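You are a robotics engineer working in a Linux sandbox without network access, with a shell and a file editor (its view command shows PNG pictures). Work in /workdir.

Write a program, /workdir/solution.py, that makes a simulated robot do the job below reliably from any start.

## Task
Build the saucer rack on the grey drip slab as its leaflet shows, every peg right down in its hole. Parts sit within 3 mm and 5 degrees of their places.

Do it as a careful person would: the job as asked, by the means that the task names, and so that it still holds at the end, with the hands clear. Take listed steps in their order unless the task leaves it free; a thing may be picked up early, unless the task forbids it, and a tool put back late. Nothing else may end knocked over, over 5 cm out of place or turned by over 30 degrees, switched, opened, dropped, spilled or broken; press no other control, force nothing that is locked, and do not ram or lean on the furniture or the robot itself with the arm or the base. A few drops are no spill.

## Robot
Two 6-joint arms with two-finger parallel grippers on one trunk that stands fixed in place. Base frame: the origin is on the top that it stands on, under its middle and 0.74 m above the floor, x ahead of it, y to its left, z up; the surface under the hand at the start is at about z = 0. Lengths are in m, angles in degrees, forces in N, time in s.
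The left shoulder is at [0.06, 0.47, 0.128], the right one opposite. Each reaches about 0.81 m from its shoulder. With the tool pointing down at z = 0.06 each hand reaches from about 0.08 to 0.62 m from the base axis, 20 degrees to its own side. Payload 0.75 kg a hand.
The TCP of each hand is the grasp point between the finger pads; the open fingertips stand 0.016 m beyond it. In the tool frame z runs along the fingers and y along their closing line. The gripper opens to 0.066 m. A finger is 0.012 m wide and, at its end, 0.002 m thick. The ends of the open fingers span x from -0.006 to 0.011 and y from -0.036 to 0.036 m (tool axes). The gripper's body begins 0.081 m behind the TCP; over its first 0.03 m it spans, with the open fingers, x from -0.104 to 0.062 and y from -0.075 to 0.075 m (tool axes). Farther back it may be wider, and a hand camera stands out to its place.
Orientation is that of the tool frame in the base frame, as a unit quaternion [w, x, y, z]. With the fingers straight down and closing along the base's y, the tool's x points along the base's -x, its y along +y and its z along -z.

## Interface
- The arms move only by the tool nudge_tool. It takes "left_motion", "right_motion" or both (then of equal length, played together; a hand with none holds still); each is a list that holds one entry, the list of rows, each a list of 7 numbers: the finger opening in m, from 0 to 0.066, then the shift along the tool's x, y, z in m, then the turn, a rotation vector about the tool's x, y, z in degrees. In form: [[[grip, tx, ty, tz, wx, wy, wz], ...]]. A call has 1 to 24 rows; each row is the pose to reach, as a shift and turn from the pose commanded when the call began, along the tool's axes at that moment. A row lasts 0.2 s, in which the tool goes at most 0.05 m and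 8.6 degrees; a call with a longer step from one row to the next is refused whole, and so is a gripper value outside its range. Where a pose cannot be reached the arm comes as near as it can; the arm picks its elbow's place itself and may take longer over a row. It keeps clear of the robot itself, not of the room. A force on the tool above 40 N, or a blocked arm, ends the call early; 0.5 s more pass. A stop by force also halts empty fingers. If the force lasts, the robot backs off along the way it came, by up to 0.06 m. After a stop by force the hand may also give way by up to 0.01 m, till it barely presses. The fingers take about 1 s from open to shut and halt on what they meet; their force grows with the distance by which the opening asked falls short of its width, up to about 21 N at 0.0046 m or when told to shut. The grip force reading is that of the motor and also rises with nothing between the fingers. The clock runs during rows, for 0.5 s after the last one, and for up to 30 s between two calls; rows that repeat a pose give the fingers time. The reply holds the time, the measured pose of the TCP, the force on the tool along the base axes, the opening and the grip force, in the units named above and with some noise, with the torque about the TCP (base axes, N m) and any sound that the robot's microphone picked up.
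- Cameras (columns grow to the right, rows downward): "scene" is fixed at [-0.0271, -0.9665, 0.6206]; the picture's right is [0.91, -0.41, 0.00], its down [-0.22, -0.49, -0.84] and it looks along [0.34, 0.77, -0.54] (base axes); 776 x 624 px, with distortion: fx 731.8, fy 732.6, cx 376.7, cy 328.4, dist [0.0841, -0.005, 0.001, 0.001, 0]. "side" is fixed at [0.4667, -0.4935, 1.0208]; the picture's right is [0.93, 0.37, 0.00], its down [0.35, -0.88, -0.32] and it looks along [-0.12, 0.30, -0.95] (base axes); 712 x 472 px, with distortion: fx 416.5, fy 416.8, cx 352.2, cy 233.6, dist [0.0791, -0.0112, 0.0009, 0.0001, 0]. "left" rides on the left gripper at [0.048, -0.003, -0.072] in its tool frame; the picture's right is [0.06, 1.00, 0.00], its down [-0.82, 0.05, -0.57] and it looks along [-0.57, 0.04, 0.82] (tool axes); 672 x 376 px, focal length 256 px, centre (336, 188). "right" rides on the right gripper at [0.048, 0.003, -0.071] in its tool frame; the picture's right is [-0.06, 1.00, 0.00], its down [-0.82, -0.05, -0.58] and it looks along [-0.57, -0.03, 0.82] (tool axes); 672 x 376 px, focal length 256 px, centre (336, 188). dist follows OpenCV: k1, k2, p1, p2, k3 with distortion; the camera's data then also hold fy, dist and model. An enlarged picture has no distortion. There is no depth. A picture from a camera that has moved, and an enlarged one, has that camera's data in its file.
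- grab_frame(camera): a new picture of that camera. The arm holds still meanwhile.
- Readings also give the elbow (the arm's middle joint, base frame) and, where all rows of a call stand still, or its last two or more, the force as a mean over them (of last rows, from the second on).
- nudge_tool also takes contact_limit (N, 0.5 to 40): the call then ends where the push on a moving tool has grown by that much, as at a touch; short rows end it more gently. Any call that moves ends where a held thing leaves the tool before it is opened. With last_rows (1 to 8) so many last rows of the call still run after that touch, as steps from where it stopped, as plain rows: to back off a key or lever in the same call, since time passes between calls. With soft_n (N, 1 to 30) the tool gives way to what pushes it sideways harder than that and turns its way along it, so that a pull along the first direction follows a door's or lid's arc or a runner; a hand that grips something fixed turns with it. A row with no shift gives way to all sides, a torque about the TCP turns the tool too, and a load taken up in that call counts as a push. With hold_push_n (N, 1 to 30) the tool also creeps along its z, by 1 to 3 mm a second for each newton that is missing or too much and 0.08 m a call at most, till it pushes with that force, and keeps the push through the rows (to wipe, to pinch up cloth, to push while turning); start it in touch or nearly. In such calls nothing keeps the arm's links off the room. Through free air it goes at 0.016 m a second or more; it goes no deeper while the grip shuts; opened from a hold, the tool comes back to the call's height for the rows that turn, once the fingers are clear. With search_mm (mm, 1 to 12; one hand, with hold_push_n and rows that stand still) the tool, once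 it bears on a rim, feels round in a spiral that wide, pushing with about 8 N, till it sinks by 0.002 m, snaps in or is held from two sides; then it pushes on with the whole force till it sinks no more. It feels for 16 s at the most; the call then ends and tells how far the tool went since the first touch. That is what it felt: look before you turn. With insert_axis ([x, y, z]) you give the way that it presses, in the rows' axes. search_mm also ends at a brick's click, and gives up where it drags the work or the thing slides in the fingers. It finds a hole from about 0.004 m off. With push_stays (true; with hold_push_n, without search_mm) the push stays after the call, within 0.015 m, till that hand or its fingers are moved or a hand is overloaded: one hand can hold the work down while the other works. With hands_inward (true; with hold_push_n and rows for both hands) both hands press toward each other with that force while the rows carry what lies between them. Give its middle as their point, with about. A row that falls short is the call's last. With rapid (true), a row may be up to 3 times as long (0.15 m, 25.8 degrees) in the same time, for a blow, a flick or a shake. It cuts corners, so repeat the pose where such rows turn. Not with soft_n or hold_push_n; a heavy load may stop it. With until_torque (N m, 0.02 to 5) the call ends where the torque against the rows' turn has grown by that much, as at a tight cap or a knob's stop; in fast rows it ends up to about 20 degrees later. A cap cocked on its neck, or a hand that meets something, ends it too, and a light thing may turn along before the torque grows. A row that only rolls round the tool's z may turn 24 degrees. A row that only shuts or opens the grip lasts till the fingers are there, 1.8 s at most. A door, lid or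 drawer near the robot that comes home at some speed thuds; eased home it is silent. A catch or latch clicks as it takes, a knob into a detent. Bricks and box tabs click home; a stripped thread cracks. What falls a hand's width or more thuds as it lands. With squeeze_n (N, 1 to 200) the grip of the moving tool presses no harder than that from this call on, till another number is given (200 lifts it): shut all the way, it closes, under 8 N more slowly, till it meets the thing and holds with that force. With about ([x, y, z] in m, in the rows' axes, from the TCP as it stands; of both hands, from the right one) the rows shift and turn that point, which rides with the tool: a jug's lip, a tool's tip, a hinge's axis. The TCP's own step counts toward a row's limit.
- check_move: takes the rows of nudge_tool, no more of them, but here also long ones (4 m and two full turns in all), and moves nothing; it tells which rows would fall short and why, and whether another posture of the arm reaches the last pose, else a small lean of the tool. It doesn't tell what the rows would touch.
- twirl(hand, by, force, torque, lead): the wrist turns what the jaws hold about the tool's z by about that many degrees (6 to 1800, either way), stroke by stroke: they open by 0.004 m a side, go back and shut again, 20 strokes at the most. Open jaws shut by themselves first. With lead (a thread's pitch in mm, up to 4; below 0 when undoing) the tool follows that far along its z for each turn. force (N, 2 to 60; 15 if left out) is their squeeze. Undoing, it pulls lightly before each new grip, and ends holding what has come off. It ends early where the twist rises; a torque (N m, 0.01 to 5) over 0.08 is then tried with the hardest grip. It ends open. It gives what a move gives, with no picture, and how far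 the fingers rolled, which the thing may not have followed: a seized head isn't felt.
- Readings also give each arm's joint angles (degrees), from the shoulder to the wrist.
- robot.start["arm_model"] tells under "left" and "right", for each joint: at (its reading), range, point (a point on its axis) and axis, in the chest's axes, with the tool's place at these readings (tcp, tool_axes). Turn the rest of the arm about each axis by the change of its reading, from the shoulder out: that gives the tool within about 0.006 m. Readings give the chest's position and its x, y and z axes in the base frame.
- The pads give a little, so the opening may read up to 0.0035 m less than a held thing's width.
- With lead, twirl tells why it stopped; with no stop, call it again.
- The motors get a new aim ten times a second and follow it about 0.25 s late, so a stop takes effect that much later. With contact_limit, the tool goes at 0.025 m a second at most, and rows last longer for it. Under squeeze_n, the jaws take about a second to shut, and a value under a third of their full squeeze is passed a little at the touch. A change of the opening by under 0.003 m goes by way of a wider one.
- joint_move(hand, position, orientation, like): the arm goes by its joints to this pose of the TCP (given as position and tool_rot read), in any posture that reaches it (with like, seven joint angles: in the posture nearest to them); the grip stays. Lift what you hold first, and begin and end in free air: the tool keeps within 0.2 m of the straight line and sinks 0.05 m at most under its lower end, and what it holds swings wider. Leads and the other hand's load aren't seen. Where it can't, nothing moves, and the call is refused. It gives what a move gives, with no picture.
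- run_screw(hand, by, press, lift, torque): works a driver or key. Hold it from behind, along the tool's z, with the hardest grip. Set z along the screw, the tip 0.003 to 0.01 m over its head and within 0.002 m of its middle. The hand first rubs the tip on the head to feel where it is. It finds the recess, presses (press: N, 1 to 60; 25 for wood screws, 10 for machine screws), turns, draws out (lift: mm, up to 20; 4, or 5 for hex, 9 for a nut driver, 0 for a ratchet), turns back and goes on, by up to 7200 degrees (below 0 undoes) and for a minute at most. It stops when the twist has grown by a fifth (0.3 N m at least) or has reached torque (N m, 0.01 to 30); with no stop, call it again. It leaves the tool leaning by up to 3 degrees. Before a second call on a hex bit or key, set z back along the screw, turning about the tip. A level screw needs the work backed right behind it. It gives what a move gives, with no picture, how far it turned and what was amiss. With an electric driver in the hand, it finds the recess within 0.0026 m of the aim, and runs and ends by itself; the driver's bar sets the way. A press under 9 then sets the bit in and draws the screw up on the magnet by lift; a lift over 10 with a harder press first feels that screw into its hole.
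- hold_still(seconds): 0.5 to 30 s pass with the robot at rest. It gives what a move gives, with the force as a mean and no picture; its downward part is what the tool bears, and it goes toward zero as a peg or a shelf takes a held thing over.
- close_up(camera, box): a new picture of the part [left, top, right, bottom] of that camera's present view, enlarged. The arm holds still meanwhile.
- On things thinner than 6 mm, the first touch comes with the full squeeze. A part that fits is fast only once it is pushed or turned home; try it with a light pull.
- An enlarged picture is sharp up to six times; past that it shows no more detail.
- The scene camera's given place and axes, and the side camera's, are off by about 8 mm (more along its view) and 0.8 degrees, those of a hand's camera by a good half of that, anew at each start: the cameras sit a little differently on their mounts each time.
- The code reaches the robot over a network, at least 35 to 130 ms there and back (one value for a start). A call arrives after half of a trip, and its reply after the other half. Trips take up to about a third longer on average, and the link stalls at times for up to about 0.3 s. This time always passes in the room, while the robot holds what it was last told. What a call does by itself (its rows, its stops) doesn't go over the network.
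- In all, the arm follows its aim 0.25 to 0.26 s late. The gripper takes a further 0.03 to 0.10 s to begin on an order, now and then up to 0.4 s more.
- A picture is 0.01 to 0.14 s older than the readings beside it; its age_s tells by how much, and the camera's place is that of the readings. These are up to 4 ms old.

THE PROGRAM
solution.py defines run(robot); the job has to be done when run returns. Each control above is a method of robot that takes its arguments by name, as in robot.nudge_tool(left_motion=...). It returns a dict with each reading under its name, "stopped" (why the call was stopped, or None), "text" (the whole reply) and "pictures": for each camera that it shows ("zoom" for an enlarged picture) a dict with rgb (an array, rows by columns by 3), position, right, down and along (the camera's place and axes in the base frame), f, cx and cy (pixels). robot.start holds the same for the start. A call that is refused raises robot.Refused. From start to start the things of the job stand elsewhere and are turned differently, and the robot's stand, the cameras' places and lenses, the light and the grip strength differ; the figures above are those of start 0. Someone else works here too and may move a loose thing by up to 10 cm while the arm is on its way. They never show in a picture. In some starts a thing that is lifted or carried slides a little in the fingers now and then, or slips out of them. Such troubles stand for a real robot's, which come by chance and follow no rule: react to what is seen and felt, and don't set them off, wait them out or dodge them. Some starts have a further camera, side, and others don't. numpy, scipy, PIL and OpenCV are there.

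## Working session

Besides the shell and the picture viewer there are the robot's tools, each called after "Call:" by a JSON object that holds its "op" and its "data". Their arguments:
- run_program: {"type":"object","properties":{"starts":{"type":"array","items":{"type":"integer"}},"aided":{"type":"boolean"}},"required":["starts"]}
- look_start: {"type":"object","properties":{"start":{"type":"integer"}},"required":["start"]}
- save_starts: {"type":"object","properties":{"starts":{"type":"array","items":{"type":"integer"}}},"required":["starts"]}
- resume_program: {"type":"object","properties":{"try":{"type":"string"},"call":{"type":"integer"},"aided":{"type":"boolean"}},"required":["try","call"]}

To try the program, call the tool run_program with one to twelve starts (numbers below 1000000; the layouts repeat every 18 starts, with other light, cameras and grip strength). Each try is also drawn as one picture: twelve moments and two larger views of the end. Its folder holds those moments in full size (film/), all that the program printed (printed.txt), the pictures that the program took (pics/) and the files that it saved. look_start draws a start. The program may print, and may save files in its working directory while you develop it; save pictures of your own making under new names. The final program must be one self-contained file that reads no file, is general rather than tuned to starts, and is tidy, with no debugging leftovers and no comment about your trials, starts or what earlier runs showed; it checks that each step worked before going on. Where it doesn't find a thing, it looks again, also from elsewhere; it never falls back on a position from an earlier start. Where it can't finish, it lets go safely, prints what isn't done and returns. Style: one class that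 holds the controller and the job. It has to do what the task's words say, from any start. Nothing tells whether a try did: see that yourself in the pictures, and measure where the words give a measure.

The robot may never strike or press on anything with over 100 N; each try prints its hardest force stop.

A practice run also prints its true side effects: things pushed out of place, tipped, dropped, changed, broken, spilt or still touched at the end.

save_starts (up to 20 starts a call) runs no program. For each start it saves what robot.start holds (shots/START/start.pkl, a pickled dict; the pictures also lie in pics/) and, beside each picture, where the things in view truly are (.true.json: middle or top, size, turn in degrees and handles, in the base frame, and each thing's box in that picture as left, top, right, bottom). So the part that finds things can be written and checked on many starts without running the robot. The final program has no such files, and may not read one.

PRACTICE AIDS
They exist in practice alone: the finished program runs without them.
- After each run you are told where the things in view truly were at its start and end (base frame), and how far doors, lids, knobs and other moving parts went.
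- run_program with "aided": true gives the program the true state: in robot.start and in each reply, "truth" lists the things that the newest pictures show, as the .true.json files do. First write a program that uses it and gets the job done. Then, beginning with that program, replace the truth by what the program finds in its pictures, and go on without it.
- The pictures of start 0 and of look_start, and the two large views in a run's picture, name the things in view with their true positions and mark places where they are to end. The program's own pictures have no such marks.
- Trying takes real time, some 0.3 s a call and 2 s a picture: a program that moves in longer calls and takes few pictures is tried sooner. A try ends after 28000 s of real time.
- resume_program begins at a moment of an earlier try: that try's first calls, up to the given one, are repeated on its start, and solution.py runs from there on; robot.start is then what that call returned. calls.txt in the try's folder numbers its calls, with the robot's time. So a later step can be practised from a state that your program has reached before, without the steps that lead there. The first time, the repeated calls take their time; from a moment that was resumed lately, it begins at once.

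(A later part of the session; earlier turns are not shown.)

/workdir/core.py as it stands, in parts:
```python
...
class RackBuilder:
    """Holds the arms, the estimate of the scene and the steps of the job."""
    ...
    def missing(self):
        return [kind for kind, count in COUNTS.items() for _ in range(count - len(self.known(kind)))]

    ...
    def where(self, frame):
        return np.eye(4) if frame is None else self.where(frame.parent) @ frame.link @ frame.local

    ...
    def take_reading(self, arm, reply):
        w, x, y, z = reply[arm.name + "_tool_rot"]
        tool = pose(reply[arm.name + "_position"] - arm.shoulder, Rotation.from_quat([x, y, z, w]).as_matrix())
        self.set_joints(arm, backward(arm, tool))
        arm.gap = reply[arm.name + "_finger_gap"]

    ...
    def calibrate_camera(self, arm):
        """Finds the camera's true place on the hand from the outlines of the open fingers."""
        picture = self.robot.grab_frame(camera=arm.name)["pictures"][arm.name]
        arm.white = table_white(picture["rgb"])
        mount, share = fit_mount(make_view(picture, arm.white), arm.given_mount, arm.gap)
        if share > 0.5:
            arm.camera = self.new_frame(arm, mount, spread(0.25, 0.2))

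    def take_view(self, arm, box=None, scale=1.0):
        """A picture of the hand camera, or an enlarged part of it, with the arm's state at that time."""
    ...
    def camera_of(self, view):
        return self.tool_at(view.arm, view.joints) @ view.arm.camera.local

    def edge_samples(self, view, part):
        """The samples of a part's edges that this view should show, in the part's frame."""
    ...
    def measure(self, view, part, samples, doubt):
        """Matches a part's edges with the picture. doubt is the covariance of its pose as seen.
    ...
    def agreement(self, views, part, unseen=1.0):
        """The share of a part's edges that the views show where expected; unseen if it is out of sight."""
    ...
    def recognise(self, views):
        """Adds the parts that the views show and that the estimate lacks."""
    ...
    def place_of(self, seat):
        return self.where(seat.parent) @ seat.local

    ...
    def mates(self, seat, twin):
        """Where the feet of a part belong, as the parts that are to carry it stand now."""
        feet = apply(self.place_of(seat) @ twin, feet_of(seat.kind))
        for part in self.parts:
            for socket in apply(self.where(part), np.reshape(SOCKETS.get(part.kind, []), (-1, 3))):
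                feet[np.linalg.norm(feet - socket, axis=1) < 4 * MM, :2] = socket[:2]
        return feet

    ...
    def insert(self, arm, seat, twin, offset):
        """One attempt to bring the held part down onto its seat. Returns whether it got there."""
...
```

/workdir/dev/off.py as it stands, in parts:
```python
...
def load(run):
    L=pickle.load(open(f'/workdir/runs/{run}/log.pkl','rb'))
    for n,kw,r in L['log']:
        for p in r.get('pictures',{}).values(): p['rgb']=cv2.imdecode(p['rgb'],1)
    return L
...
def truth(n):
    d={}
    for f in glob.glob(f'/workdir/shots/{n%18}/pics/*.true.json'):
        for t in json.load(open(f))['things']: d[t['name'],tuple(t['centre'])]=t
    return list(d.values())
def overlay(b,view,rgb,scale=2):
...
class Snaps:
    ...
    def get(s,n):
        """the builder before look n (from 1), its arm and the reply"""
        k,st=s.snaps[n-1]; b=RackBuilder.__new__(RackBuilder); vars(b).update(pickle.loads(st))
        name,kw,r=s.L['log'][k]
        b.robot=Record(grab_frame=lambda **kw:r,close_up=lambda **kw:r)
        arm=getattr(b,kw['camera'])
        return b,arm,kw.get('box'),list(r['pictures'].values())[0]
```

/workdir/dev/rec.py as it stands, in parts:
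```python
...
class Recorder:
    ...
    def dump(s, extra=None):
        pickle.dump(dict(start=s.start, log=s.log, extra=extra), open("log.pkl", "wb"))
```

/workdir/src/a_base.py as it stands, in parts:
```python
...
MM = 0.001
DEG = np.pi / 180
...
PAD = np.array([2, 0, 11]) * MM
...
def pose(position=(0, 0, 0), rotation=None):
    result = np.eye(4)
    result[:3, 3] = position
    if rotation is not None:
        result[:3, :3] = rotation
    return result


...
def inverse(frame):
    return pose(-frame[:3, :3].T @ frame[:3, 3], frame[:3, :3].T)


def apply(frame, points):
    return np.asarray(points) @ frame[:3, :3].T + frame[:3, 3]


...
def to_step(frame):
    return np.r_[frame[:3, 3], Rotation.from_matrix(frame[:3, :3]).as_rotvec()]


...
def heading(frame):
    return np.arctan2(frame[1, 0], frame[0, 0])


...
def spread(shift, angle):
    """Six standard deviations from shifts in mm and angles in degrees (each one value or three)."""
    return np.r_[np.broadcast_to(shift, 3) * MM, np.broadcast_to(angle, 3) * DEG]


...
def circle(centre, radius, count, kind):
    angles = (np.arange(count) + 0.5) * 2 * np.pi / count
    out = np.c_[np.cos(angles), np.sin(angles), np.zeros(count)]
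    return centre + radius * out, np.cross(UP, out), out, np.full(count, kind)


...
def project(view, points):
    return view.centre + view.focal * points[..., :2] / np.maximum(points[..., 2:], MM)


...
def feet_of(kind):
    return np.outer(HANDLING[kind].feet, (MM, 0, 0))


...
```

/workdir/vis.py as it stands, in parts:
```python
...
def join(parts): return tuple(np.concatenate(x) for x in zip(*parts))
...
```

```bash
cd /workdir && cat src/f_job.py; cat build.py; for f in full rec off replay held1 mont det1 plan1; do echo "=== $f"; cat dev/$f.py; done
```

```text
    # ------------------------------------------------------------ picking and placing

    def settle(self, arm, goal, tolerance, points=((0, 0, 0),)):
        """Goes to a pose and corrects until some points on the tool are sideways within a tolerance."""
        for speed in (0.3, 0.1, 0.1, 0.1):
            self.go_straight(arm, goal, speed)
            miss = apply(self.where(arm), points) - apply(goal, points)
            if np.linalg.norm(miss[:, :2], axis=1).max() < tolerance and np.abs(miss[:, 2]).max() < 1.5 * MM:
                break

    def confirm(self, arm, part):
        """Looks at a part, and forgets it if it is not where it should be."""
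        view = self.look(arm)
        for thing in (part.parent, part):
            if thing and thing.kind in COUNTS and self.agreement([view], thing) < 0.35:
                self.forget(thing)
                raise RuntimeError(f"the {thing.kind} is not where it should be")

    def pick(self, arm, part, twin, hold):
        """Grips a part and lifts it clear."""
        def above(height):
            place = self.where(part) @ twin
            return shifted(above_floor(place @ hold, place, part.kind), height * UP)

        top = apply(self.where(part), block(*bounds(part.kind)))[:, 2].max()
        hover = max(top - apply(above(0), PAD)[2] + 0.03, 0.045)
        for other in self.parts:
            self.loosen(other, DRIFT * (other.kind in COUNTS))
        if arm.grip != opening(part.kind):
            self.set_grip(arm, opening(part.kind))
        self.travel(arm, above(hover))
        self.confirm(arm, part)
        self.go_straight(arm, above(hover - 0.015), 0.3)
        self.confirm(arm, part)
        self.settle(arm, above(0), 1.2 * MM)
        self.set_grip(arm, 0.0)
        if not self.holds_it(arm, part):
            self.forget(part)
            raise RuntimeError(f"the fingers have missed the {part.kind}")
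        offset = to_step(pose(-PAD) @ inverse(self.where(arm)) @ self.where(part) @ twin @ hold @ pose(PAD))
        local = pose(PAD) @ from_step(offset * (1, 0, 1, 0, 1, 0)) @ pose(-PAD) @ inverse(hold)
        self.attach(part, arm, local, GRIPPED, pose(PAD))
        arm.held = part
        self.go_straight(arm, shifted(self.where(arm), 0.035 * UP), 0.25)
        self.check_load(arm)

    def mates(self, seat, twin):
        """Where the feet of a part belong, as the parts that are to carry it stand now."""
        feet = apply(self.place_of(seat) @ twin, feet_of(seat.kind))
        for part in self.parts:
            for socket in apply(self.where(part), np.reshape(SOCKETS.get(part.kind, []), (-1, 3))):
                feet[np.linalg.norm(feet - socket, axis=1) < 4 * MM, :2] = socket[:2]
        return feet

    def poised(self, seat, twin, heights, share=0.5):
        """The pose of a part whose feet are at these heights above their mates.

        The point that lies a share of the way from its first foot to its last is centred.
        """
        rotation = (self.place_of(seat) @ twin)[:3, :3]
        targets = self.mates(seat, twin) + np.reshape(heights, (-1, 1)) * UP
        way = targets[-1] - targets[0]
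        rotation = turn(np.cross(rotation[:, 0], way) / max(np.linalg.norm(way), MM)) @ rotation
        origins = targets - feet_of(seat.kind) @ rotation.T
        return pose((1 - share) * origins[0] + share * origins[-1], rotation)

    def insert(self, arm, seat, twin, offset):
        """One attempt to bring the held part down onto its seat. Returns whether it got there."""
        part = arm.held

        def tool(heights, share=0.5):
            place = self.poised(seat, twin, seat.depth + np.multiply(heights, MM), share)
            return shifted(place, np.r_[offset, 0] * MM) @ inverse(part.local)

        def heights_left():
            self.check_load(arm)
            return (apply(self.where(part), feet_of(part.kind)) - self.mates(seat, twin))[:, 2]

        inwards = apply(self.where(self.slab), (RAIL_X, 0, 0)) - self.place_of(seat)[:3, 3]
        inwards = tool(0)[:3, 1] * np.sign(tool(0)[:3, 1] @ inwards) if part.kind == "bar" else inwards
        aside = HANDLING[part.kind].aside * MM * (seat.parent is self.slab)
        self.travel(arm, shifted(tool(35), aside * inwards * (1, 1, 0) / np.linalg.norm(inwards[:2])))
        self.check_load(arm)
        self.go_straight(arm, tool(16), 0.3)
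        self.check_load(arm)
        for share, before, after in BAR_ENTRY if part.kind == "bar" else LEVEL_ENTRY:
            self.settle(arm, tool(before, share), 0.6 * MM, apply(part.local, feet_of(part.kind)))
            if seat.depth:
                self.go_straight(arm, tool(after, share), 0.1, free=False)
        if seat.depth and heights_left().mean() > seat.depth - 2.5 * MM:
            return False
        self.go_straight(arm, tool(-seat.depth / MM - 3), 0.2, free=False)
        return heights_left().max() < max(3 * MM, seat.depth / 3)

    def place(self, arm, seat):
        """Sets the held part down on a seat, presses it home and lets go."""
        part, goal = arm.held, self.place_of(seat)
        for offset in OFFSETS:
            place = self.best_turn(arm, part.kind, [goal @ twin for twin in twins(part.kind)],
                                   inverse(part.local), self.room(part), seat.facing)[1]
            if place is None:
                raise RuntimeError(f"there is no room to set the {part.kind} down")
            twin = inverse(goal) @ place
            if self.insert(arm, seat, twin, offset):
                break
            print(f"The {part.kind} has not gone in; trying again.")
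            self.go_straight(arm, shifted(self.where(arm), (seat.depth + 0.02) * UP), 0.25)
            self.check_load(arm)
        else:
            raise RuntimeError(f"the {part.kind} does not go into its place")
        self.set_grip(arm, opening(part.kind))
        local = inverse(self.where(seat.parent)) @ self.poised(seat, twin, 0)
        self.attach(part, seat.parent, local, SEATED if seat.depth else spread(1.5, 1.5))
        arm.held = None
        self.go_straight(arm, shifted(self.where(arm), 0.045 * UP), 0.4)
        self.confirm(arm, part)

    def put_aside(self, arm):
        """Puts the held part down on the first resting place that its grip allows."""
        part, room = arm.held, self.room(arm.held)
        for seat in self.resting_places(arm, part):
            places = [self.place_of(seat) @ twin for twin in twins(part.kind)]
            if self.best_turn(arm, part.kind, places, inverse(part.local), room)[1] is not None:
                return self.place(arm, seat)
        raise RuntimeError(f"there is nowhere to put the {part.kind} down")

    def recover(self, arm):
        """After a setback: notes a part that has left the fingers, frees the hand and lifts it."""
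        self.take_reading(arm, self.robot.hold_still(seconds=1.0))
        if arm.held and not self.holds_it(arm, arm.held):
            self.forget(arm.held)
            arm.held = None
        else:
            self.avoided.append(self.where(arm))
        if not (arm.held or arm.grip):
            self.set_grip(arm, min(arm.gap + 0.012, OPEN))
        way_up = self.column(arm, self.where(arm), min(self.where(arm)[2, 3] + 0.05, 0.2))
        if len(way_up) > 1:
            self.follow(arm, [way_up[1:]], 0.3)

    def park(self, arm):
        """Takes a hand back to its own side, unless it is there."""
        rest = pose((0.3, 0.85 * arm.shoulder[1], 0.27), pointing_down(0))
        if abs(self.where(arm)[1, 3]) < 0.35 or self.where(arm)[2, 3] < 0.2:
            self.travel(arm, rest)

    # ------------------------------------------------------------ the job

    def sits_in(self, part, seat):
        """Whether a part is right down in a seat."""
        for twin in twins(seat.kind, with_flips=True) if part.kind == seat.kind else []:
            offset = inverse(self.place_of(seat)) @ self.where(part) @ twin
            miss = apply(offset, feet_of(part.kind)) - feet_of(part.kind)
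            if np.abs(miss[:, :2]).max() < 3 * MM and miss[:, 2].max() < 2 * MM and lean_of(offset) < 5 * DEG:
                return part.parent is None or part.parent is seat.parent
        return False

    def taken(self, seat):
        """Whether any part has its foot in a seat."""
        return any(np.linalg.norm((self.where(part) - self.place_of(seat))[:3, 3]) < 8 * MM
                   for part in self.parts if part.kind in HANDLING)

    def empty_seats(self):
        return [seat for seat in self.seats if not any(self.sits_in(part, seat) for part in self.parts)]

    def spares(self, kind):
        """The parts of a kind that sit in no seat of the rack and carry nothing."""
        feet = np.concatenate([np.zeros((0, 3))] + [apply(self.where(part), feet_of(part.kind))
                                                    for part in self.parts if part.kind in HANDLING])
        return [part for part in self.known(kind) if not any(self.sits_in(part, seat) for seat in self.seats)
                and all(np.linalg.norm(feet - apply(self.where(part), socket), axis=1).min() > 4 * MM
                        for socket in SOCKETS.get(kind, []))]

    def fill(self, seat):
        """Takes the handiest part to a seat, or first to a place from where that is easier."""
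        parts = self.spares(seat.kind)
        moves = [self.plan(self.right, part, self.where(part), seat) for part in parts]
        move = min(moves, key=lambda move: move.cost, default=Record(cost=np.inf))
        if move.cost > AWKWARD:
            relays = (self.relay(part, seat, move.cost - 1) for part in parts)
            move = next(filter(None, relays), move)
        if move.cost == np.inf:
            raise LookupError(f"no {seat.kind} is within reach")
        if move.arm is self.left:
            self.park(self.right)
            self.ready_left()
        self.pick(move.arm, move.part, move.twin, move.hold)
        self.place(move.arm, move.seat)

    def inspect(self):
        """Measures the height of every part in the finished rack anew."""
        self.set_grip(self.right, OPEN)
        x, y, _ = self.where(self.slab)[:3, 3]
        views = self.view_from(self.right, [(x + dx, y + dy, *rest) for dx, dy, *rest in INSPECTION])
        for part in self.parts:
            self.loosen(part, spread((0, 0, 1), (0.3, 0.3, 0)) * (part.kind in HANDLING))
        self.review(views)

    def advance(self):
        """Takes the next step. Returns whether the rack is finished."""
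        for arm in (self.left, self.right):
            if arm.held:
                self.put_aside(arm)
        self.park(self.left)
        empty = self.empty_seats()
        if self.missing() not in ([], self.unfound) or (empty and not self.spares(empty[0].kind)):
            self.search()
            empty = self.empty_seats()
        if empty:
            self.fill(empty[0])
            return False
        self.inspect()
        return not self.empty_seats()

    def let_go(self, arm):
        """Ends with a hand empty and clear of the rack."""
        with suppress(RuntimeError):
            if arm.held:
                self.put_aside(arm)
        with suppress(RuntimeError):
            if arm.held:
                self.set_grip(arm, opening(arm.held.kind))
                self.forget(arm.held)
                arm.held = None
            self.park(arm)

    def run(self):
        for _ in range(MOST_STEPS):
            try:
                if self.advance():
                    break
            except LookupError as reason:
                print(f"Giving up: {reason}.")
                break
            except RuntimeError as setback:
                print(f"Setback: {setback}.")
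                for arm in (self.left, self.right):
                    with suppress(RuntimeError):
                        self.recover(arm)
        for arm in (self.left, self.right):
            self.let_go(arm)
        left_out = [seat.kind for seat in self.empty_seats()] if self.seats else ["every part"]
        print("Not in place: " + ", ".join(left_out) + "." if left_out else "The rack is built.")


def run(robot):
    RackBuilder(robot).run()
import glob,sys
src=[open(f).read().rstrip('\n') for f in sorted(glob.glob('/workdir/src/*.py'))]
out=''
for s in src: out+=s+('\n\n' if False else '\n') if not out else ('\n' if s.startswith('    ') else '\n\n')+s+'\n'
open('/workdir/core.py','w').write(out)
for f in sys.argv[1:]: out+='\n\n'+open('/workdir/'+f).read()
open('/workdir/solution.py','w').write(out)
print(len(out.split('\n')),'lines')
=== full
def install(b, R):
    """logs the steps of a try to trace.txt and draws overlays"""
    out = open("trace.txt", "w"); U = spread(1, 1); t0 = time.time()
    def say(*a):
        print(f"{R.t:6.1f} c{len(R.log):<4}", *a, file=out, flush=True)
    b.say = say
    def fmt(v): return "[" + " ".join(f"{x:.1f}" for x in np.ravel(v)) + "]"
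    def wrap(name, before=None, after=None):
        f = getattr(b, name, None)
        if f is None: return
        def g(*a, **k):
            if before: before(*a, **k)
            try: r = f(*a, **k)
            except RuntimeError as e:
                say("  !!", name, e); raise
            if after: after(r, *a, **k)
            return r
        setattr(b, name, g)
    def moved(r, arm, goal, speed=0, free=True, **k):
        e = b.where(arm)[:3, 3] - goal[:3, 3]; rot = Rotation.from_matrix(b.where(arm)[:3, :3] @ goal[:3, :3].T).as_rotvec()
        say("    go" if free else "    PUSH", f"z{goal[2,3]*1e3:.0f}", "err", fmt(e / MM), fmt(rot / DEG), "F", fmt(r[arm.name + "_wrist_force"]), f"gap {arm.gap*1e3:.1f}")
    wrap("go_straight", after=moved)
    wrap("travel", after=lambda r, arm, goal, *a, **k: say("    travel", arm.name, fmt(goal[:3, 3] / MM), "err", fmt((b.where(arm) - goal)[:3, 3] / MM), f"gap {arm.gap*1e3:.1f}"))
    wrap("set_grip", after=lambda r, arm, o: say("    grip", o, f"gap {arm.gap*1e3:.1f}", r[arm.name + "_finger_force"]))
    wrap("pick", before=lambda arm, part, hold, twin, *a, **k: say("PICK", arm.name, part.kind, fmt(b.where(part)[:3, 3] / MM), "pitch", round(np.arcsin(hold[0, 2]) / DEG), fmt(apply(hold, PAD) / MM), "yaw", round(heading(twin) / DEG), f"real {time.time()-t0:.0f}"))
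    wrap("place", before=lambda arm, seat, *a, **k: say("PLACE", arm.name, fmt((b.where(seat.parent) @ seat.local)[:3, 3] / MM)))
    count = [0]; before = {}
    def pre(arm, box=None):
        before.clear(); before.update({id(p): inverse(b.where(arm)) @ b.where(p) for p in b.parts})
    def looked(view, arm, box=None):
        count[0] += 1; txt = []
        for k, p in enumerate(b.parts):
            if p.score is None or p.lost or id(p) not in before: continue
            d = to_step(inverse(before[id(p)]) @ inverse(b.where(arm)) @ b.where(p)) / U
            if p is arm.held: txt.insert(0, f"HELD {p.score:.2f} d{fmt(d)} sd{fmt(np.sqrt(np.diag(b.covariance)[p.slot]) / U)}")
            elif p.score < 0.55 or np.abs(d[:3]).max() > 1.0: txt.append(f"{p.kind}#{k} {p.score:.2f} d{fmt(d[:3])}")
        say(f"    look{count[0]}", "zoom" if box else "", "; ".join(txt))
        rgb = cv2.imdecode(list(R.log[-1][2]["pictures"].values())[0]["rgb"], 1)
        im = cv2.resize(np.clip(rgb[..., ::-1] * (210 / arm.white.mean()), 0, 255).astype(np.uint8), None, fx=1.5, fy=1.5, interpolation=cv2.INTER_CUBIC)
        for p in b.parts:
            s = b.edge_samples(view, p) if not p.lost else [[]]
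            if len(s[0]):
                px = project(view, apply(inverse(b.where(arm.camera)) @ b.where(p), s[0]))
                for q, ok in zip(px, b.measure(view, p, s, np.zeros((6, 6)))[2]):
                    cv2.circle(im, tuple(int(round(v)) for v in (q + 0.5) * 1.5 - 0.5), 1, (0, 255, 0) if ok else (0, 0, 255), -1)
        cv2.imwrite(f"look{count[0]:03d}.jpg", im)
    wrap("look", before=pre, after=looked)


def run(robot):
    R = Recorder(robot); b = RackBuilder(R); install(b, R)
    try:
        b.run()
    except Exception:
        b.say(traceback.format_exc()); print(traceback.format_exc()[-300:])
    for k, p in enumerate(b.parts):
        b.say("end", k, p.kind, p.fitted, (to_step(inverse(b.where(b.slab)) @ b.where(p)) / spread(1, 1)).round(1))
    b.say("offsets", b.right.offsets / DEG, "band", b.right.band / DEG)
    R.dump()
=== rec
import pickle, time, traceback
np.set_printoptions(precision=2, suppress=True, linewidth=200)


class Recorder:
    def __init__(s, robot):
        s.r, s.start, s.log, s.Refused = robot, robot.start, [], robot.Refused
        s.t = 0.0

    def __getattr__(s, name):
        def call(**kw):
            reply = getattr(s.r, name)(**kw)
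            r = dict(reply)
            r["pictures"] = {k: {**p, "rgb": cv2.imencode(".png", p["rgb"])[1]} for k, p in reply.get("pictures", {}).items()}
            s.log.append((name, kw, r))
            s.t = reply.get("time_s", s.t)
            return reply
        return call

    def dump(s, extra=None):
        pickle.dump(dict(start=s.start, log=s.log, extra=extra), open("log.pkl", "wb"))
=== off
import sys; sys.path.insert(0,'/workdir')
import pickle, numpy as np, cv2, time, json, glob
from core import *
np.set_printoptions(precision=2,suppress=True,linewidth=220)
def load(run):
    L=pickle.load(open(f'/workdir/runs/{run}/log.pkl','rb'))
    for n,kw,r in L['log']:
        for p in r.get('pictures',{}).values(): p['rgb']=cv2.imdecode(p['rgb'],1)
    return L
class Feed:
    """hands out recorded pictures"""
    def __init__(s,L): s.start=L['start']; s.pics=[r for n,kw,r in L['log'] if n in('grab_frame','close_up')]; s.k=0
    def grab_frame(s,**kw): s.k+=1; return s.pics[s.k-1]
    close_up=grab_frame
def truth(n):
    d={}
    for f in glob.glob(f'/workdir/shots/{n%18}/pics/*.true.json'):
        for t in json.load(open(f))['things']: d[t['name'],tuple(t['centre'])]=t
    return list(d.values())
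def overlay(b,view,rgb,scale=2):
    im=cv2.resize(rgb[...,::-1],None,fx=scale,fy=scale,interpolation=cv2.INTER_CUBIC)
    im=np.clip(im*(200/np.percentile(im,90)),0,255).astype(np.uint8)
    for p in b.parts:
        if p.lost: continue
        s=b.edge_samples(view,p)
        if not len(s[0]): continue
        px=project(view,apply(inverse(b.where(view.arm.camera))@b.where(p),s[0]))
        m=b.measure(view,p,s,np.zeros((6,6)))[2]
        for q,ok in zip(px,m): cv2.circle(im,tuple(int(round(v)) for v in (q+0.5)*scale-0.5),1,(0,255,0) if ok else (0,0,255),-1)
    return im
class Snaps:
    def __init__(s,run):
        s.L=load(run); s.snaps=pickle.load(open(f'/workdir/runs/{run}/snaps.pkl','rb'))
    def get(s,n):
        """the builder before look n (from 1), its arm and the reply"""
        k,st=s.snaps[n-1]; b=RackBuilder.__new__(RackBuilder); vars(b).update(pickle.loads(st))
        name,kw,r=s.L['log'][k]
        b.robot=Record(grab_frame=lambda **kw:r,close_up=lambda **kw:r)
        arm=getattr(b,kw['camera'])
        return b,arm,kw.get('box'),list(r['pictures'].values())[0]
=== replay
"""replays a run's own solution.py against its log and saves the estimate before each look"""
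import sys,pickle,importlib.util,copy,numpy as np,cv2,os
run=sys.argv[1]; d=f'/workdir/runs/{run}'
spec=importlib.util.spec_from_file_location('old',d+'/solution.py'); m=importlib.util.module_from_spec(spec); spec.loader.exec_module(m)
L=pickle.load(open(d+'/log.pkl','rb'))
class Fake:
    start=L['start']; k=0; Refused=Exception
    def __getattr__(s,name):
        def call(**kw):
            n,_,r=L['log'][s.k]; assert n==name,(n,name,s.k); s.k+=1
            return {**r,'pictures':{c:{**p,'rgb':cv2.imdecode(p['rgb'],1)} for c,p in r['pictures'].items()}}
        return call
R=Fake(); b=m.RackBuilder(R); snaps=[]; look=b.look
def g(arm,box=None,*a,**k):
    st={k:v for k,v in vars(b).items() if k!='robot' and not callable(v)}
    snaps.append((R.k,pickle.dumps(st))); return look(arm,box,*a,**k)
b.look=g
try: b.run()
except Exception as e: print('ended',repr(e))
pickle.dump(snaps,open(d+'/snaps.pkl','wb')); print(len(snaps),R.k)
=== held1
from off import *
S=Snaps('007_start2'); tiles=[]
for n in range(1,107):
    b,arm,box,pic=S.get(n)
    if arm.held and 'peg' in arm.held.kind and box and n%1==0:
        v=b.take_view(arm,box); w,g,l=np.moveaxis(v.channels,2,0)
        rgb=np.clip(255*(pic['rgb']/arm.white)**0.6,0,255).astype(np.uint8)[...,::-1]
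        hue=cv2.applyColorMap(np.clip(128+400*w/l,0,255).astype(np.uint8),cv2.COLORMAP_JET)
        t=np.hstack([rgb[:,296:376],hue[:,296:376]]); cv2.putText(t,str(n),(2,15),0,.5,(255,0,255),1); tiles.append(t)
print(len(tiles))
while len(tiles)%10: tiles.append(tiles[0]*0)
cv2.imwrite('/tmp/m.png',np.vstack([np.hstack(tiles[k:k+10]) for k in range(0,len(tiles),10)]))
=== mont
import sys,cv2,numpy as np
run=sys.argv[1]; ids=[int(a) for a in sys.argv[2:]]
ims=[]
for i in ids:
    im=cv2.imread(f'/workdir/runs/{run}/look{i:03d}.jpg'); cv2.putText(im,str(i),(10,30),0,1,(255,0,255),2); ims.append(im)
if len(ims)%2: ims.append(ims[0]*0)
m=np.vstack([np.hstack(ims[k:k+2]) for k in range(0,len(ims),2)])
cv2.imwrite('/tmp/m.png',m)
=== det1
from off import *
run=sys.argv[1]; n=int(run.split('start')[1]); L=load(run); F=Feed(L); b=RackBuilder(F); a=b.right
a.gap=0.066; print(b.calibrate_camera(a))
views=[b.take_view(a) for k in range(11)]
b.slab=b.new_part('slab',None,b.find_slab(views[:1]),spread((40,40,0.05),(0.02,0.02,8)))
for v in views: b.absorb(v)
t=time.time(); b.find_cards(views); print('cards',len(b.card_points),time.time()-t)
for c in b.cards: print(c.points.min(0),c.points.max(0),c.planes[c.planes[:,0]<-0.3]*[1,1,1,1000])
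for kind in ('holder','rail','rail','cup','bar','bar'):
    t=time.time(); T=b.find_flat(views,kind); p=b.new_part(kind,None,T,ON_TABLE); print(kind,T[:2,3]*1e3,round(time.time()-t,2))
    if kind=='holder': b.holder=p
for v in views: b.absorb(v); print([None if p.score is None else round(p.score,2) for p in b.parts])
b.find_pegs(views)
ims=[]
for k,v in enumerate(views):
    t=time.time(); b.set_joints(a,v.joints); b.absorb(v); print([None if p.score is None else round(float(p.score),2) for p in b.parts],round(time.time()-t,2))
    ims.append(overlay(b,v,F.pics[1+k]['pictures']['right']['rgb'],1))
b.find_cards(views)
for c in b.cards: print(c.points.min(0),c.points.max(0),c.planes[c.planes[:,0]<-0.3]*[1,1,1,1000])
tr=truth(n)
for p in b.parts:
    W=b.where(p); t=min(tr,key=lambda t:np.linalg.norm(W[:2,3]-t['centre'][:2])); print(p.kind,W[:3,3]*1e3,round(heading(W)/DEG,1),'|',t['name'],(W[:2,3]-t['centre'][:2])*1e3,t['yaw'])
ims.append(ims[0]*0)
P=b.card_points
for p in P: cv2.circle(ims[-1],(int((p[1]+.6)*600),int((p[0]-.4)*900)),1,(255,255,255),-1); cv2.circle(ims[-1],(int(p[2]*900),int((p[0]-.4)*900)),1,(0,255,255),-1)
cv2.imwrite('/workdir/pics/t2.png',np.vstack([np.hstack(ims[3*k:3*k+3]) for k in range(4)]))
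=== plan1
from off import *
import json
KIND={'peg rail':'rail','handle bar':'bar','teaspoon holder':'cup','short peg':'short peg','tall peg':'tall peg'}
def world(n):
    s=pickle.load(open(f'/workdir/shots/{n}/start.pkl','rb')); b=RackBuilder(Record(start=s)); tr=truth(n)
    b.slab=b.new_part('slab',None,flat(0.281,-0.25 if n==5 else -0.2,0,-90*DEG),ON_TABLE)
    P=np.array([t['centre'][:2] for t in tr if t['name'].endswith(' peg')]); yaw=[t['yaw'] for t in tr if t['name']=='tall peg'][0]
    b.holder=b.new_part('holder',None,flat(*P.mean(0),0,(yaw+90)*DEG),ON_TABLE)
    for t in tr:
        if t['name'] in KIND:
            k=KIND[t['name']]
            if 'peg' in k:
                l=apply(inverse(b.where(b.holder)),t['centre']); b.new_part(k,b.holder,flat(l[0],l[1],0.006),IN_HOLE)
            else: b.new_part(k,None,flat(*t['centre'][:2],0,t['yaw']*DEG),ON_TABLE)
    far=[p for p in b.parts if p.kind in('rail','bar','cup') and b.where(p)[0,3]>0.5]
    lo=-0.3 if n==7 else -0.36 if n==12 else -0.42; hi=0.06
    x0=0.53
    b.cards=[solid(np.array([(x,y,z) for y in (lo,hi) for z in (0,.28) for x in (x0+z*.577,.9)]))]
    return b
if __name__=='__main__':
  for n in map(int,sys.argv[1:]):
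    b=world(n); a=b.right; t0=time.time(); out=[]; rows=[0]
    def follow(arm,legs,speed=1,free=True):
        b.set_joints(arm,legs[-1][-1]); out.append('' if speed==1 else '!slow')
    b.follow=follow
    seats=[('rail',flat(RAIL_X,y,SLAB_TOP)) for y in (RAIL_Y,-RAIL_Y)]
    seats+=[('short peg',flat(RAIL_X+x,y,SLAB_TOP)) for y in (RAIL_Y,-RAIL_Y) for x in SHORT_HOLES]
    seats+=[('tall peg',flat(RAIL_X+x,y,SLAB_TOP)) for y in (RAIL_Y,-RAIL_Y) for x in TALL_HOLES]
    seats+=[('bar',flat(RAIL_X+x,0,SLAB_TOP+SHOULDER,90*DEG)) for x in TALL_HOLES]+[('cup',flat(RING_X,0,SLAB_TOP))]
    for kind,local in seats:
        goal=b.where(b.slab)@local; facing=b.where(b.slab)[:3,1] if 'peg' in kind else None
        c=sorted([p for p in b.parts if p.kind==kind and not p.fitted],key=lambda p:np.linalg.norm(b.where(p)[:3,3]-a.shoulder))
        best=None
        for p in c:
            pl=b.plan(a,p,goal,facing)
            if best is None or pl[0]<best[0][0]: best=pl,p
            if pl[0]<2.5: break
        (cost,hold,twin),p=best
        if hold is None: out.append(f'\n   {kind} FAIL {b.where(p)[:2,3]}\n')
        else:
            a.gap=opening(kind); pitch=np.arcsin(hold[0,2])/DEG
            try:
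                b.travel(a,shifted(twin@hold,0.045*UP)); b.set_joints(a,b.joints_for(a,shifted(twin@hold,0.03*UP)))
                b.attach(p,a,inverse(hold),IN_HOLE); a.held=p; a.gap=HANDLING[kind].width
                g=b.best_turn(a,kind,goal,hold,b.room(p),facing)[1]
                b.travel(a,shifted(g@hold,0.045*UP))
            except RuntimeError as e: out.append(f'\n  NOWAY {a.held is not None} ')
            out.append(f'{kind[0]}{cost:.1f}/p{pitch:.0f}/{(apply(hold,PAD)/MM)[[0,2]].round().astype(int).tolist()} '.replace(', ',','))
        a.held=None; b.attach(p,b.slab,local,IN_HOLE); p.fitted=True
    print(n,f'{time.time()-t0:.0f}s',''.join(out))
```

```bash
cd /workdir && cat > dev/full.py <<'EOF'
def install(b, R):
    """logs the steps of a try to trace.txt and draws overlays"""
    out = open("trace.txt", "w"); U = spread(1, 1); t0 = time.time(); G = globals()
    def say(*a):
        print(f"{R.t:6.1f} c{len(R.log):<4}", *a, file=out, flush=True)
    b.say = say
    def fmt(v): return "[" + " ".join(f"{x:.1f}" for x in np.ravel(v)) + "]"
    def name(p): return "None" if p is None else f"{getattr(p, 'kind', 'arm')}#{[q is p for q in b.frames].index(True)}"
    def wrap(name, before=None, after=None):
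        f = getattr(b, name)
        def g(*a, **k):
            if before: before(*a, **k)
            try: r = f(*a, **k)
            except (RuntimeError, LookupError) as e:
                if not getattr(e, "told", 0): say("  !!", name, e); e.told = 1
                if type(e) not in (RuntimeError, LookupError): say(traceback.format_exc())
                raise
            if after: after(r, *a, **k)
            return r
        setattr(b, name, g)
    def moved(r, arm, goal, speed=0, free=True, **k):
        e = b.where(arm)[:3, 3] - goal[:3, 3]; rot = Rotation.from_matrix(b.where(arm)[:3, :3] @ goal[:3, :3].T).as_rotvec()
        say("    go" if free else "    PUSH", f"z{goal[2,3]*1e3:.0f}", "err", fmt(e / MM), fmt(rot / DEG), "F", fmt(r[arm.name + "_wrist_force"]), f"gap {arm.gap*1e3:.1f}")
    wrap("go_straight", after=moved)
    wrap("travel", after=lambda r, arm, goal, *a, **k: say("    travel", arm.name, fmt(goal[:3, 3] / MM), "err", fmt((b.where(arm) - goal)[:3, 3] / MM), f"gap {arm.gap*1e3:.1f}"))
    wrap("set_grip", after=lambda r, arm, o: say("    grip", o, f"gap {arm.gap*1e3:.1f}", r[arm.name + "_finger_force"]))
    wrap("pick", before=lambda arm, part, twin, hold: say("PICK", arm.name, name(part), fmt(b.where(part)[:3, 3] / MM), "pitch", round(np.arcsin(hold[0, 2]) / DEG), fmt(apply(hold, PAD) / MM), "yaw", round(heading(twin) / DEG), f"real {time.time()-t0:.0f}"))
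    wrap("place", before=lambda arm, seat: say("PLACE", arm.name, seat.kind, name(seat.parent), fmt(b.place_of(seat)[:3, 3] / MM)))
    wrap("insert", after=lambda r, arm, seat, twin, offset: say("  insert", r, offset, "feet", fmt((apply(b.where(arm.held), feet_of(seat.kind)) - b.mates(seat, twin)) / MM)))
    wrap("plan", after=lambda r, arm, part, start, seat: say("  plan", arm.name, name(part), name(seat.parent), f"{r.cost:.2f}"))
    wrap("forget", before=lambda p: say("  FORGET", name(p), fmt(b.where(p)[:3, 3] / MM)))
    wrap("new_part", after=lambda r, *a: say("  NEW", name(r), "in", name(r.parent), fmt(to_step(b.where(r)) / U)))
    wrap("try_pose", after=lambda r, views, kind, place: say("   try", kind, f"{r[0]:.2f}", fmt(to_step(r[1]) / U)))
    for n in ("search", "inspect", "recover", "ready_left", "put_aside", "relay", "let_go"):
        wrap(n, before=lambda *a, n=n: say(n.upper(), f"real {time.time()-t0:.0f}"))
    slip = G["find_slip"]
    def logged(view, mount, kind, local):
        r = slip(view, mount, kind, local)
        say(f"     slip gain {r[1]:.1f}", fmt(to_step(pose(-PAD) @ r[0] @ inverse(local) @ pose(PAD)) / U), "JUMP" * bool(r[1] > 5))
        return r
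    G["find_slip"] = logged
    count = [0]; before = {}
    def taken(view, arm, box=None, scale=1.0):
        count[0] += 1; view.number, view.zoom, view.scale = count[0], box, scale
        view.png = list(R.log[-1][2]["pictures"].values())[0]["rgb"]; view.truth = R.log[-1][2].get("truth")
    wrap("take_view", after=taken)
    def pre(view):
        before.clear(); before.update({id(p): inverse(b.camera_of(view)) @ b.where(p) for p in b.parts})
    def looked(r, view):
        arm, txt = view.arm, []
        rgb = cv2.imdecode(view.png, 1)
        im = cv2.resize(np.clip(255 * (0.85 * rgb[..., ::-1] / arm.white.mean()) ** 0.8, 0, 255).astype(np.uint8), None, fx=1.5, fy=1.5, interpolation=cv2.INTER_CUBIC)
        for p in b.parts:
            s = b.edge_samples(view, p)
            if len(s[0]) < 6: continue
            seen = inverse(b.camera_of(view)) @ b.where(p)
            ok = b.measure(view, p, s, np.zeros((6, 6)))[2]
            for q, good in zip(project(view, apply(seen, s[0])), ok):
                cv2.circle(im, tuple(int(round(v)) for v in (q + 0.5) * 1.5 / view.scale - 0.5), 1, (0, 255, 0) if good else (0, 0, 255), -1)
            d = to_step(inverse(before[id(p)]) @ seen) / U
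            if p is arm.held: txt.insert(0, f"HELD {ok.mean():.2f}/{len(ok)} d{fmt(d)} sd{fmt(np.sqrt(np.diag(b.covariance)[p.slot]) / U)}")
            elif (ok.mean() < 0.5 and len(ok) > 14) or np.abs(d[:3]).max() > 1.5: txt.append(f"{name(p)} {ok.mean():.2f}/{len(ok)} d{fmt(d[:3])}")
        say(f"    look{view.number}", "zoom" if view.zoom else "", "; ".join(txt))
        cv2.imwrite(f"look{view.number:03d}.jpg", im)
    wrap("absorb", before=pre, after=looked)


def run(robot):
    R = Recorder(robot); b = RackBuilder(R); install(b, R)
    try:
        b.run()
    except Exception:
        b.say(traceback.format_exc()); print(traceback.format_exc()[-300:])
    for k, p in enumerate(b.parts):
        b.say("end", k, p.kind, (to_step(inverse(b.where(b.slab)) @ b.where(p)) / spread(1, 1)).round(1))
    b.say("offsets", b.right.offsets / DEG, "band", b.right.band / DEG)
    R.dump()
EOF
python3 - <<'EOF'
import re
s=open('/workdir/dev/off.py').read()
s=s.replace("        if p.lost: continue\n","").replace("inverse(b.where(view.arm.camera))","inverse(b.camera_of(view))")
open('/workdir/dev/off.py','w').write(s)
EOF
cat > dev/det2.py <<'EOF'
"""recognise() on a recorded survey"""
from off import *
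run=sys.argv[1]; n=int(run.split('start')[1]); L=load(run)
b=RackBuilder(Record(start=L['start'])); a=b.right; views=[]; pics=[]; t=time.time()
for name,kw,r in L['log']:
    if name=='nudge_tool': b.take_reading(a,r)
    elif name=='grab_frame' and kw['camera']=='right':
        b.robot.grab_frame=lambda **k:r
        if a.camera is None: b.calibrate_camera(a); continue
        views.append(b.take_view(a)); pics.append(r['pictures']['right']['rgb'])
        if len(views)==11: break
b.recognise(views); print('time',time.time()-t,'missing',b.missing(),'cards',len(b.cards))
tr=truth(n)
for p in b.parts:
    W=b.where(p); t=min(tr,key=lambda t:np.linalg.norm(W[:2,3]-t['centre'][:2])); print(p.kind,W[:3,3]*1e3,round(heading(W)/DEG,1),round(b.agreement(views,p),2),'|',t['name'],(W[:2,3]-t['centre'][:2])*1e3,t['yaw'])
ims=[overlay(b,v,p,1) for v,p in zip(views,pics)]
ims.append(cv2.cvtColor(cv2.resize(np.uint8(b.bare[::-1,::-1]*255),(672,376)),cv2.COLOR_GRAY2BGR))
cv2.imwrite('/tmp/m.png',np.vstack([np.hstack(ims[3*k:3*k+3]) for k in range(4)]))
EOF
python3 build.py && cd dev && OMP_NUM_THREADS=1 python3 det2.py 007_start2
```

```text
1661 lines
time 20.63122797012329 missing [] cards 2
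slab [ 290.1  -250.6     0.11] -90.1 0.97 | peg rail [-108.9  -13.6] 84.0
pins [ 290.1  -250.6     0.11] -90.1 0.92 | peg rail [-108.9  -13.6] 84.0
holder [301.77  17.4   -0.04] 2.9 0.96 | peg holder [ 9.77 -0.6 ] -87.0
rail [ 476.3  -268.46   -0.  ] 87.2 0.98 | peg rail [ 9.3  -0.46] 87.0
rail [ 407.82 -237.83   -0.02] 84.1 0.98 | peg rail [ 8.82 -0.83] 84.0
bar [ 405.91 -450.72   -0.03] 75.9 0.72 | handle bar [ 8.91 -0.72] -104.0
bar [ 304.84 -555.54   -0.02] 23.4 0.8 | handle bar [ 8.84 -0.54] -156.0
tall peg [390.59  -0.61   5.84] 2.9 0.9 | tall peg [ 9.59 -0.61] 93.0
tall peg [256.68  36.93   5.9 ] 2.9 0.87 | tall peg [ 9.68 -1.07] 93.0
tall peg [258.86  -7.07   5.86] 2.9 0.88 | tall peg [ 8.86 -1.07] 93.0
tall peg [344.56  41.07   6.  ] 2.9 0.77 | tall peg [ 9.56 -0.93] 93.0
short peg [346.87  -2.82   5.92] 2.9 0.99 | short peg [ 9.87 -0.82] 93.0
short peg [212.54  34.59   5.9 ] 2.9 1.0 | short peg [ 9.54 -0.41] 93.0
short peg [214.72  -9.18   5.97] 2.9 0.98 | short peg [ 8.72 -1.18] 93.0
short peg [302.78  -4.8    5.85] 2.9 1.0 | short peg [ 9.78 -0.8 ] 93.0
short peg [300.55  38.97   5.89] 2.9 0.98 | short peg [ 9.55 -1.03] 93.0
short peg [388.34  43.26   5.93] 2.9 0.91 | short peg [ 9.34 -0.74] 93.0
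cup [ 246.65 -466.84    0.62] 80.9 0.99 | teaspoon holder [ 8.65 -0.84] -143.0
```

```bash
cd /workdir/dev && (OMP_NUM_THREADS=1 python3 det2.py 005_start11 | cut -c1-110; OMP_NUM_THREADS=1 python3 det2.py 005_start15 | cut -c1-110)
```

```text
time 19.94926643371582 missing [] cards 2
slab [ 289.89 -195.61    0.07] -89.8 0.97 | peg rail [-110.11  -53.61] 85.0
pins [ 289.89 -195.61    0.07] -89.8 0.9 | peg rail [-110.11  -53.61] 85.0
holder [314.99  86.04  -0.03] 165.7 0.89 | peg holder [7.99 4.04] -105.0
rail [ 463.49 -194.81   -0.01] 90.0 0.97 | peg rail [8.49 5.19] 90.0
rail [ 409.15 -137.1    -0.02] 85.4 0.94 | peg rail [9.15 4.9 ] 85.0
bar [ 433.14 -434.7    -0.  ] 142.8 0.81 | handle bar [10.14  5.3 ] -37.0
bar [ 501.45 -249.39   -0.02] 89.6 0.8 | handle bar [9.45 4.61] 89.0
tall peg [266.75  75.37   5.88] 165.7 0.85 | tall peg [7.75 4.37] 75.0
tall peg [277.47 118.02   5.92] 165.7 0.77 | tall peg [7.47 4.02] 75.0
tall peg [362.92  96.     5.96] 165.7 0.73 | tall peg [7.92 4.  ] 75.0
tall peg [394.61  42.38   5.95] 165.7 0.78 | tall peg [7.61 4.38] 75.0
short peg [351.98  53.42   6.  ] 165.7 0.93 | short peg [7.98 4.42] 75.0
short peg [405.42  85.21   5.96] 165.7 0.94 | short peg [7.42 4.21] 75.0
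short peg [234.91 128.69   5.9 ] 165.7 0.94 | short peg [7.91 3.69] 75.0
short peg [224.08  86.07   5.81] 165.7 0.94 | short peg [8.08 3.07] 75.0
short peg [320.18 106.76   5.93] 165.7 0.92 | short peg [7.18 3.76] 75.0
short peg [309.4   64.46   5.97] 165.7 0.94 | short peg [7.4  4.46] 75.0
cup [ 307.37 -442.71    0.49] 16.4 1.0 | teaspoon holder [10.37  4.29] 43.0
time 20.921521186828613 missing [] cards 2
slab [ 266.05 -194.32    0.05] -89.4 0.93 | drip slab [-14.95   5.68] -90.0
pins [ 266.05 -194.32    0.05] -89.4 0.99 | drip slab [-14.95   5.68] -90.0
holder [245.23  48.96  -0.02] 176.8 0.94 | short peg [-18.77 -16.04] 86.0
rail [479.39 132.96   0.  ] 1.7 0.93 | peg rail [-18.61   7.96] -179.0
rail [ 402.47 -139.02    0.  ] 96.4 1.0 | peg rail [-15.53   6.98] -84.0
bar [ 477.37 -466.84   -0.02] 13.3 0.82 | handle bar [-12.63   8.16] -167.0
bar [ 393.09 -378.4    -0.02] 38.1 0.82 | handle bar [-12.91   6.6 ] -142.0
tall peg [290.29  67.98   5.95] 176.8 0.88 | tall peg [-17.71   5.98] 86.0
tall peg [202.44  73.06   5.85] 176.8 0.9 | tall peg [-17.56   5.06] 86.0
tall peg [199.99  29.24   5.91] 176.8 0.82 | tall peg [-17.01   5.24] 86.0
tall peg [331.81  21.53   5.95] 176.8 0.84 | tall peg [-17.19   6.53] 86.0
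short peg [287.77  23.99   6.  ] 176.8 0.97 | short peg [-17.23   5.99] 86.0
short peg [158.51  75.55   5.85] 176.8 0.98 | short peg [-17.49   4.55] 86.0
short peg [246.34  70.41   5.93] 176.8 0.99 | short peg [-17.66   5.41] 86.0
short peg [243.84  26.62   5.99] 176.8 0.98 | short peg [-17.16   5.62] 86.0
short peg [156.05  31.7    5.9 ] 176.8 0.98 | short peg [-16.95   4.7 ] 86.0
short peg [334.05  65.41   5.98] 176.8 0.92 | short peg [-17.95   6.41] 86.0
cup [ 230.67 -413.21   80.02] -111.8 1.0 | teaspoon holder [-12.33   5.79] -168.0
```

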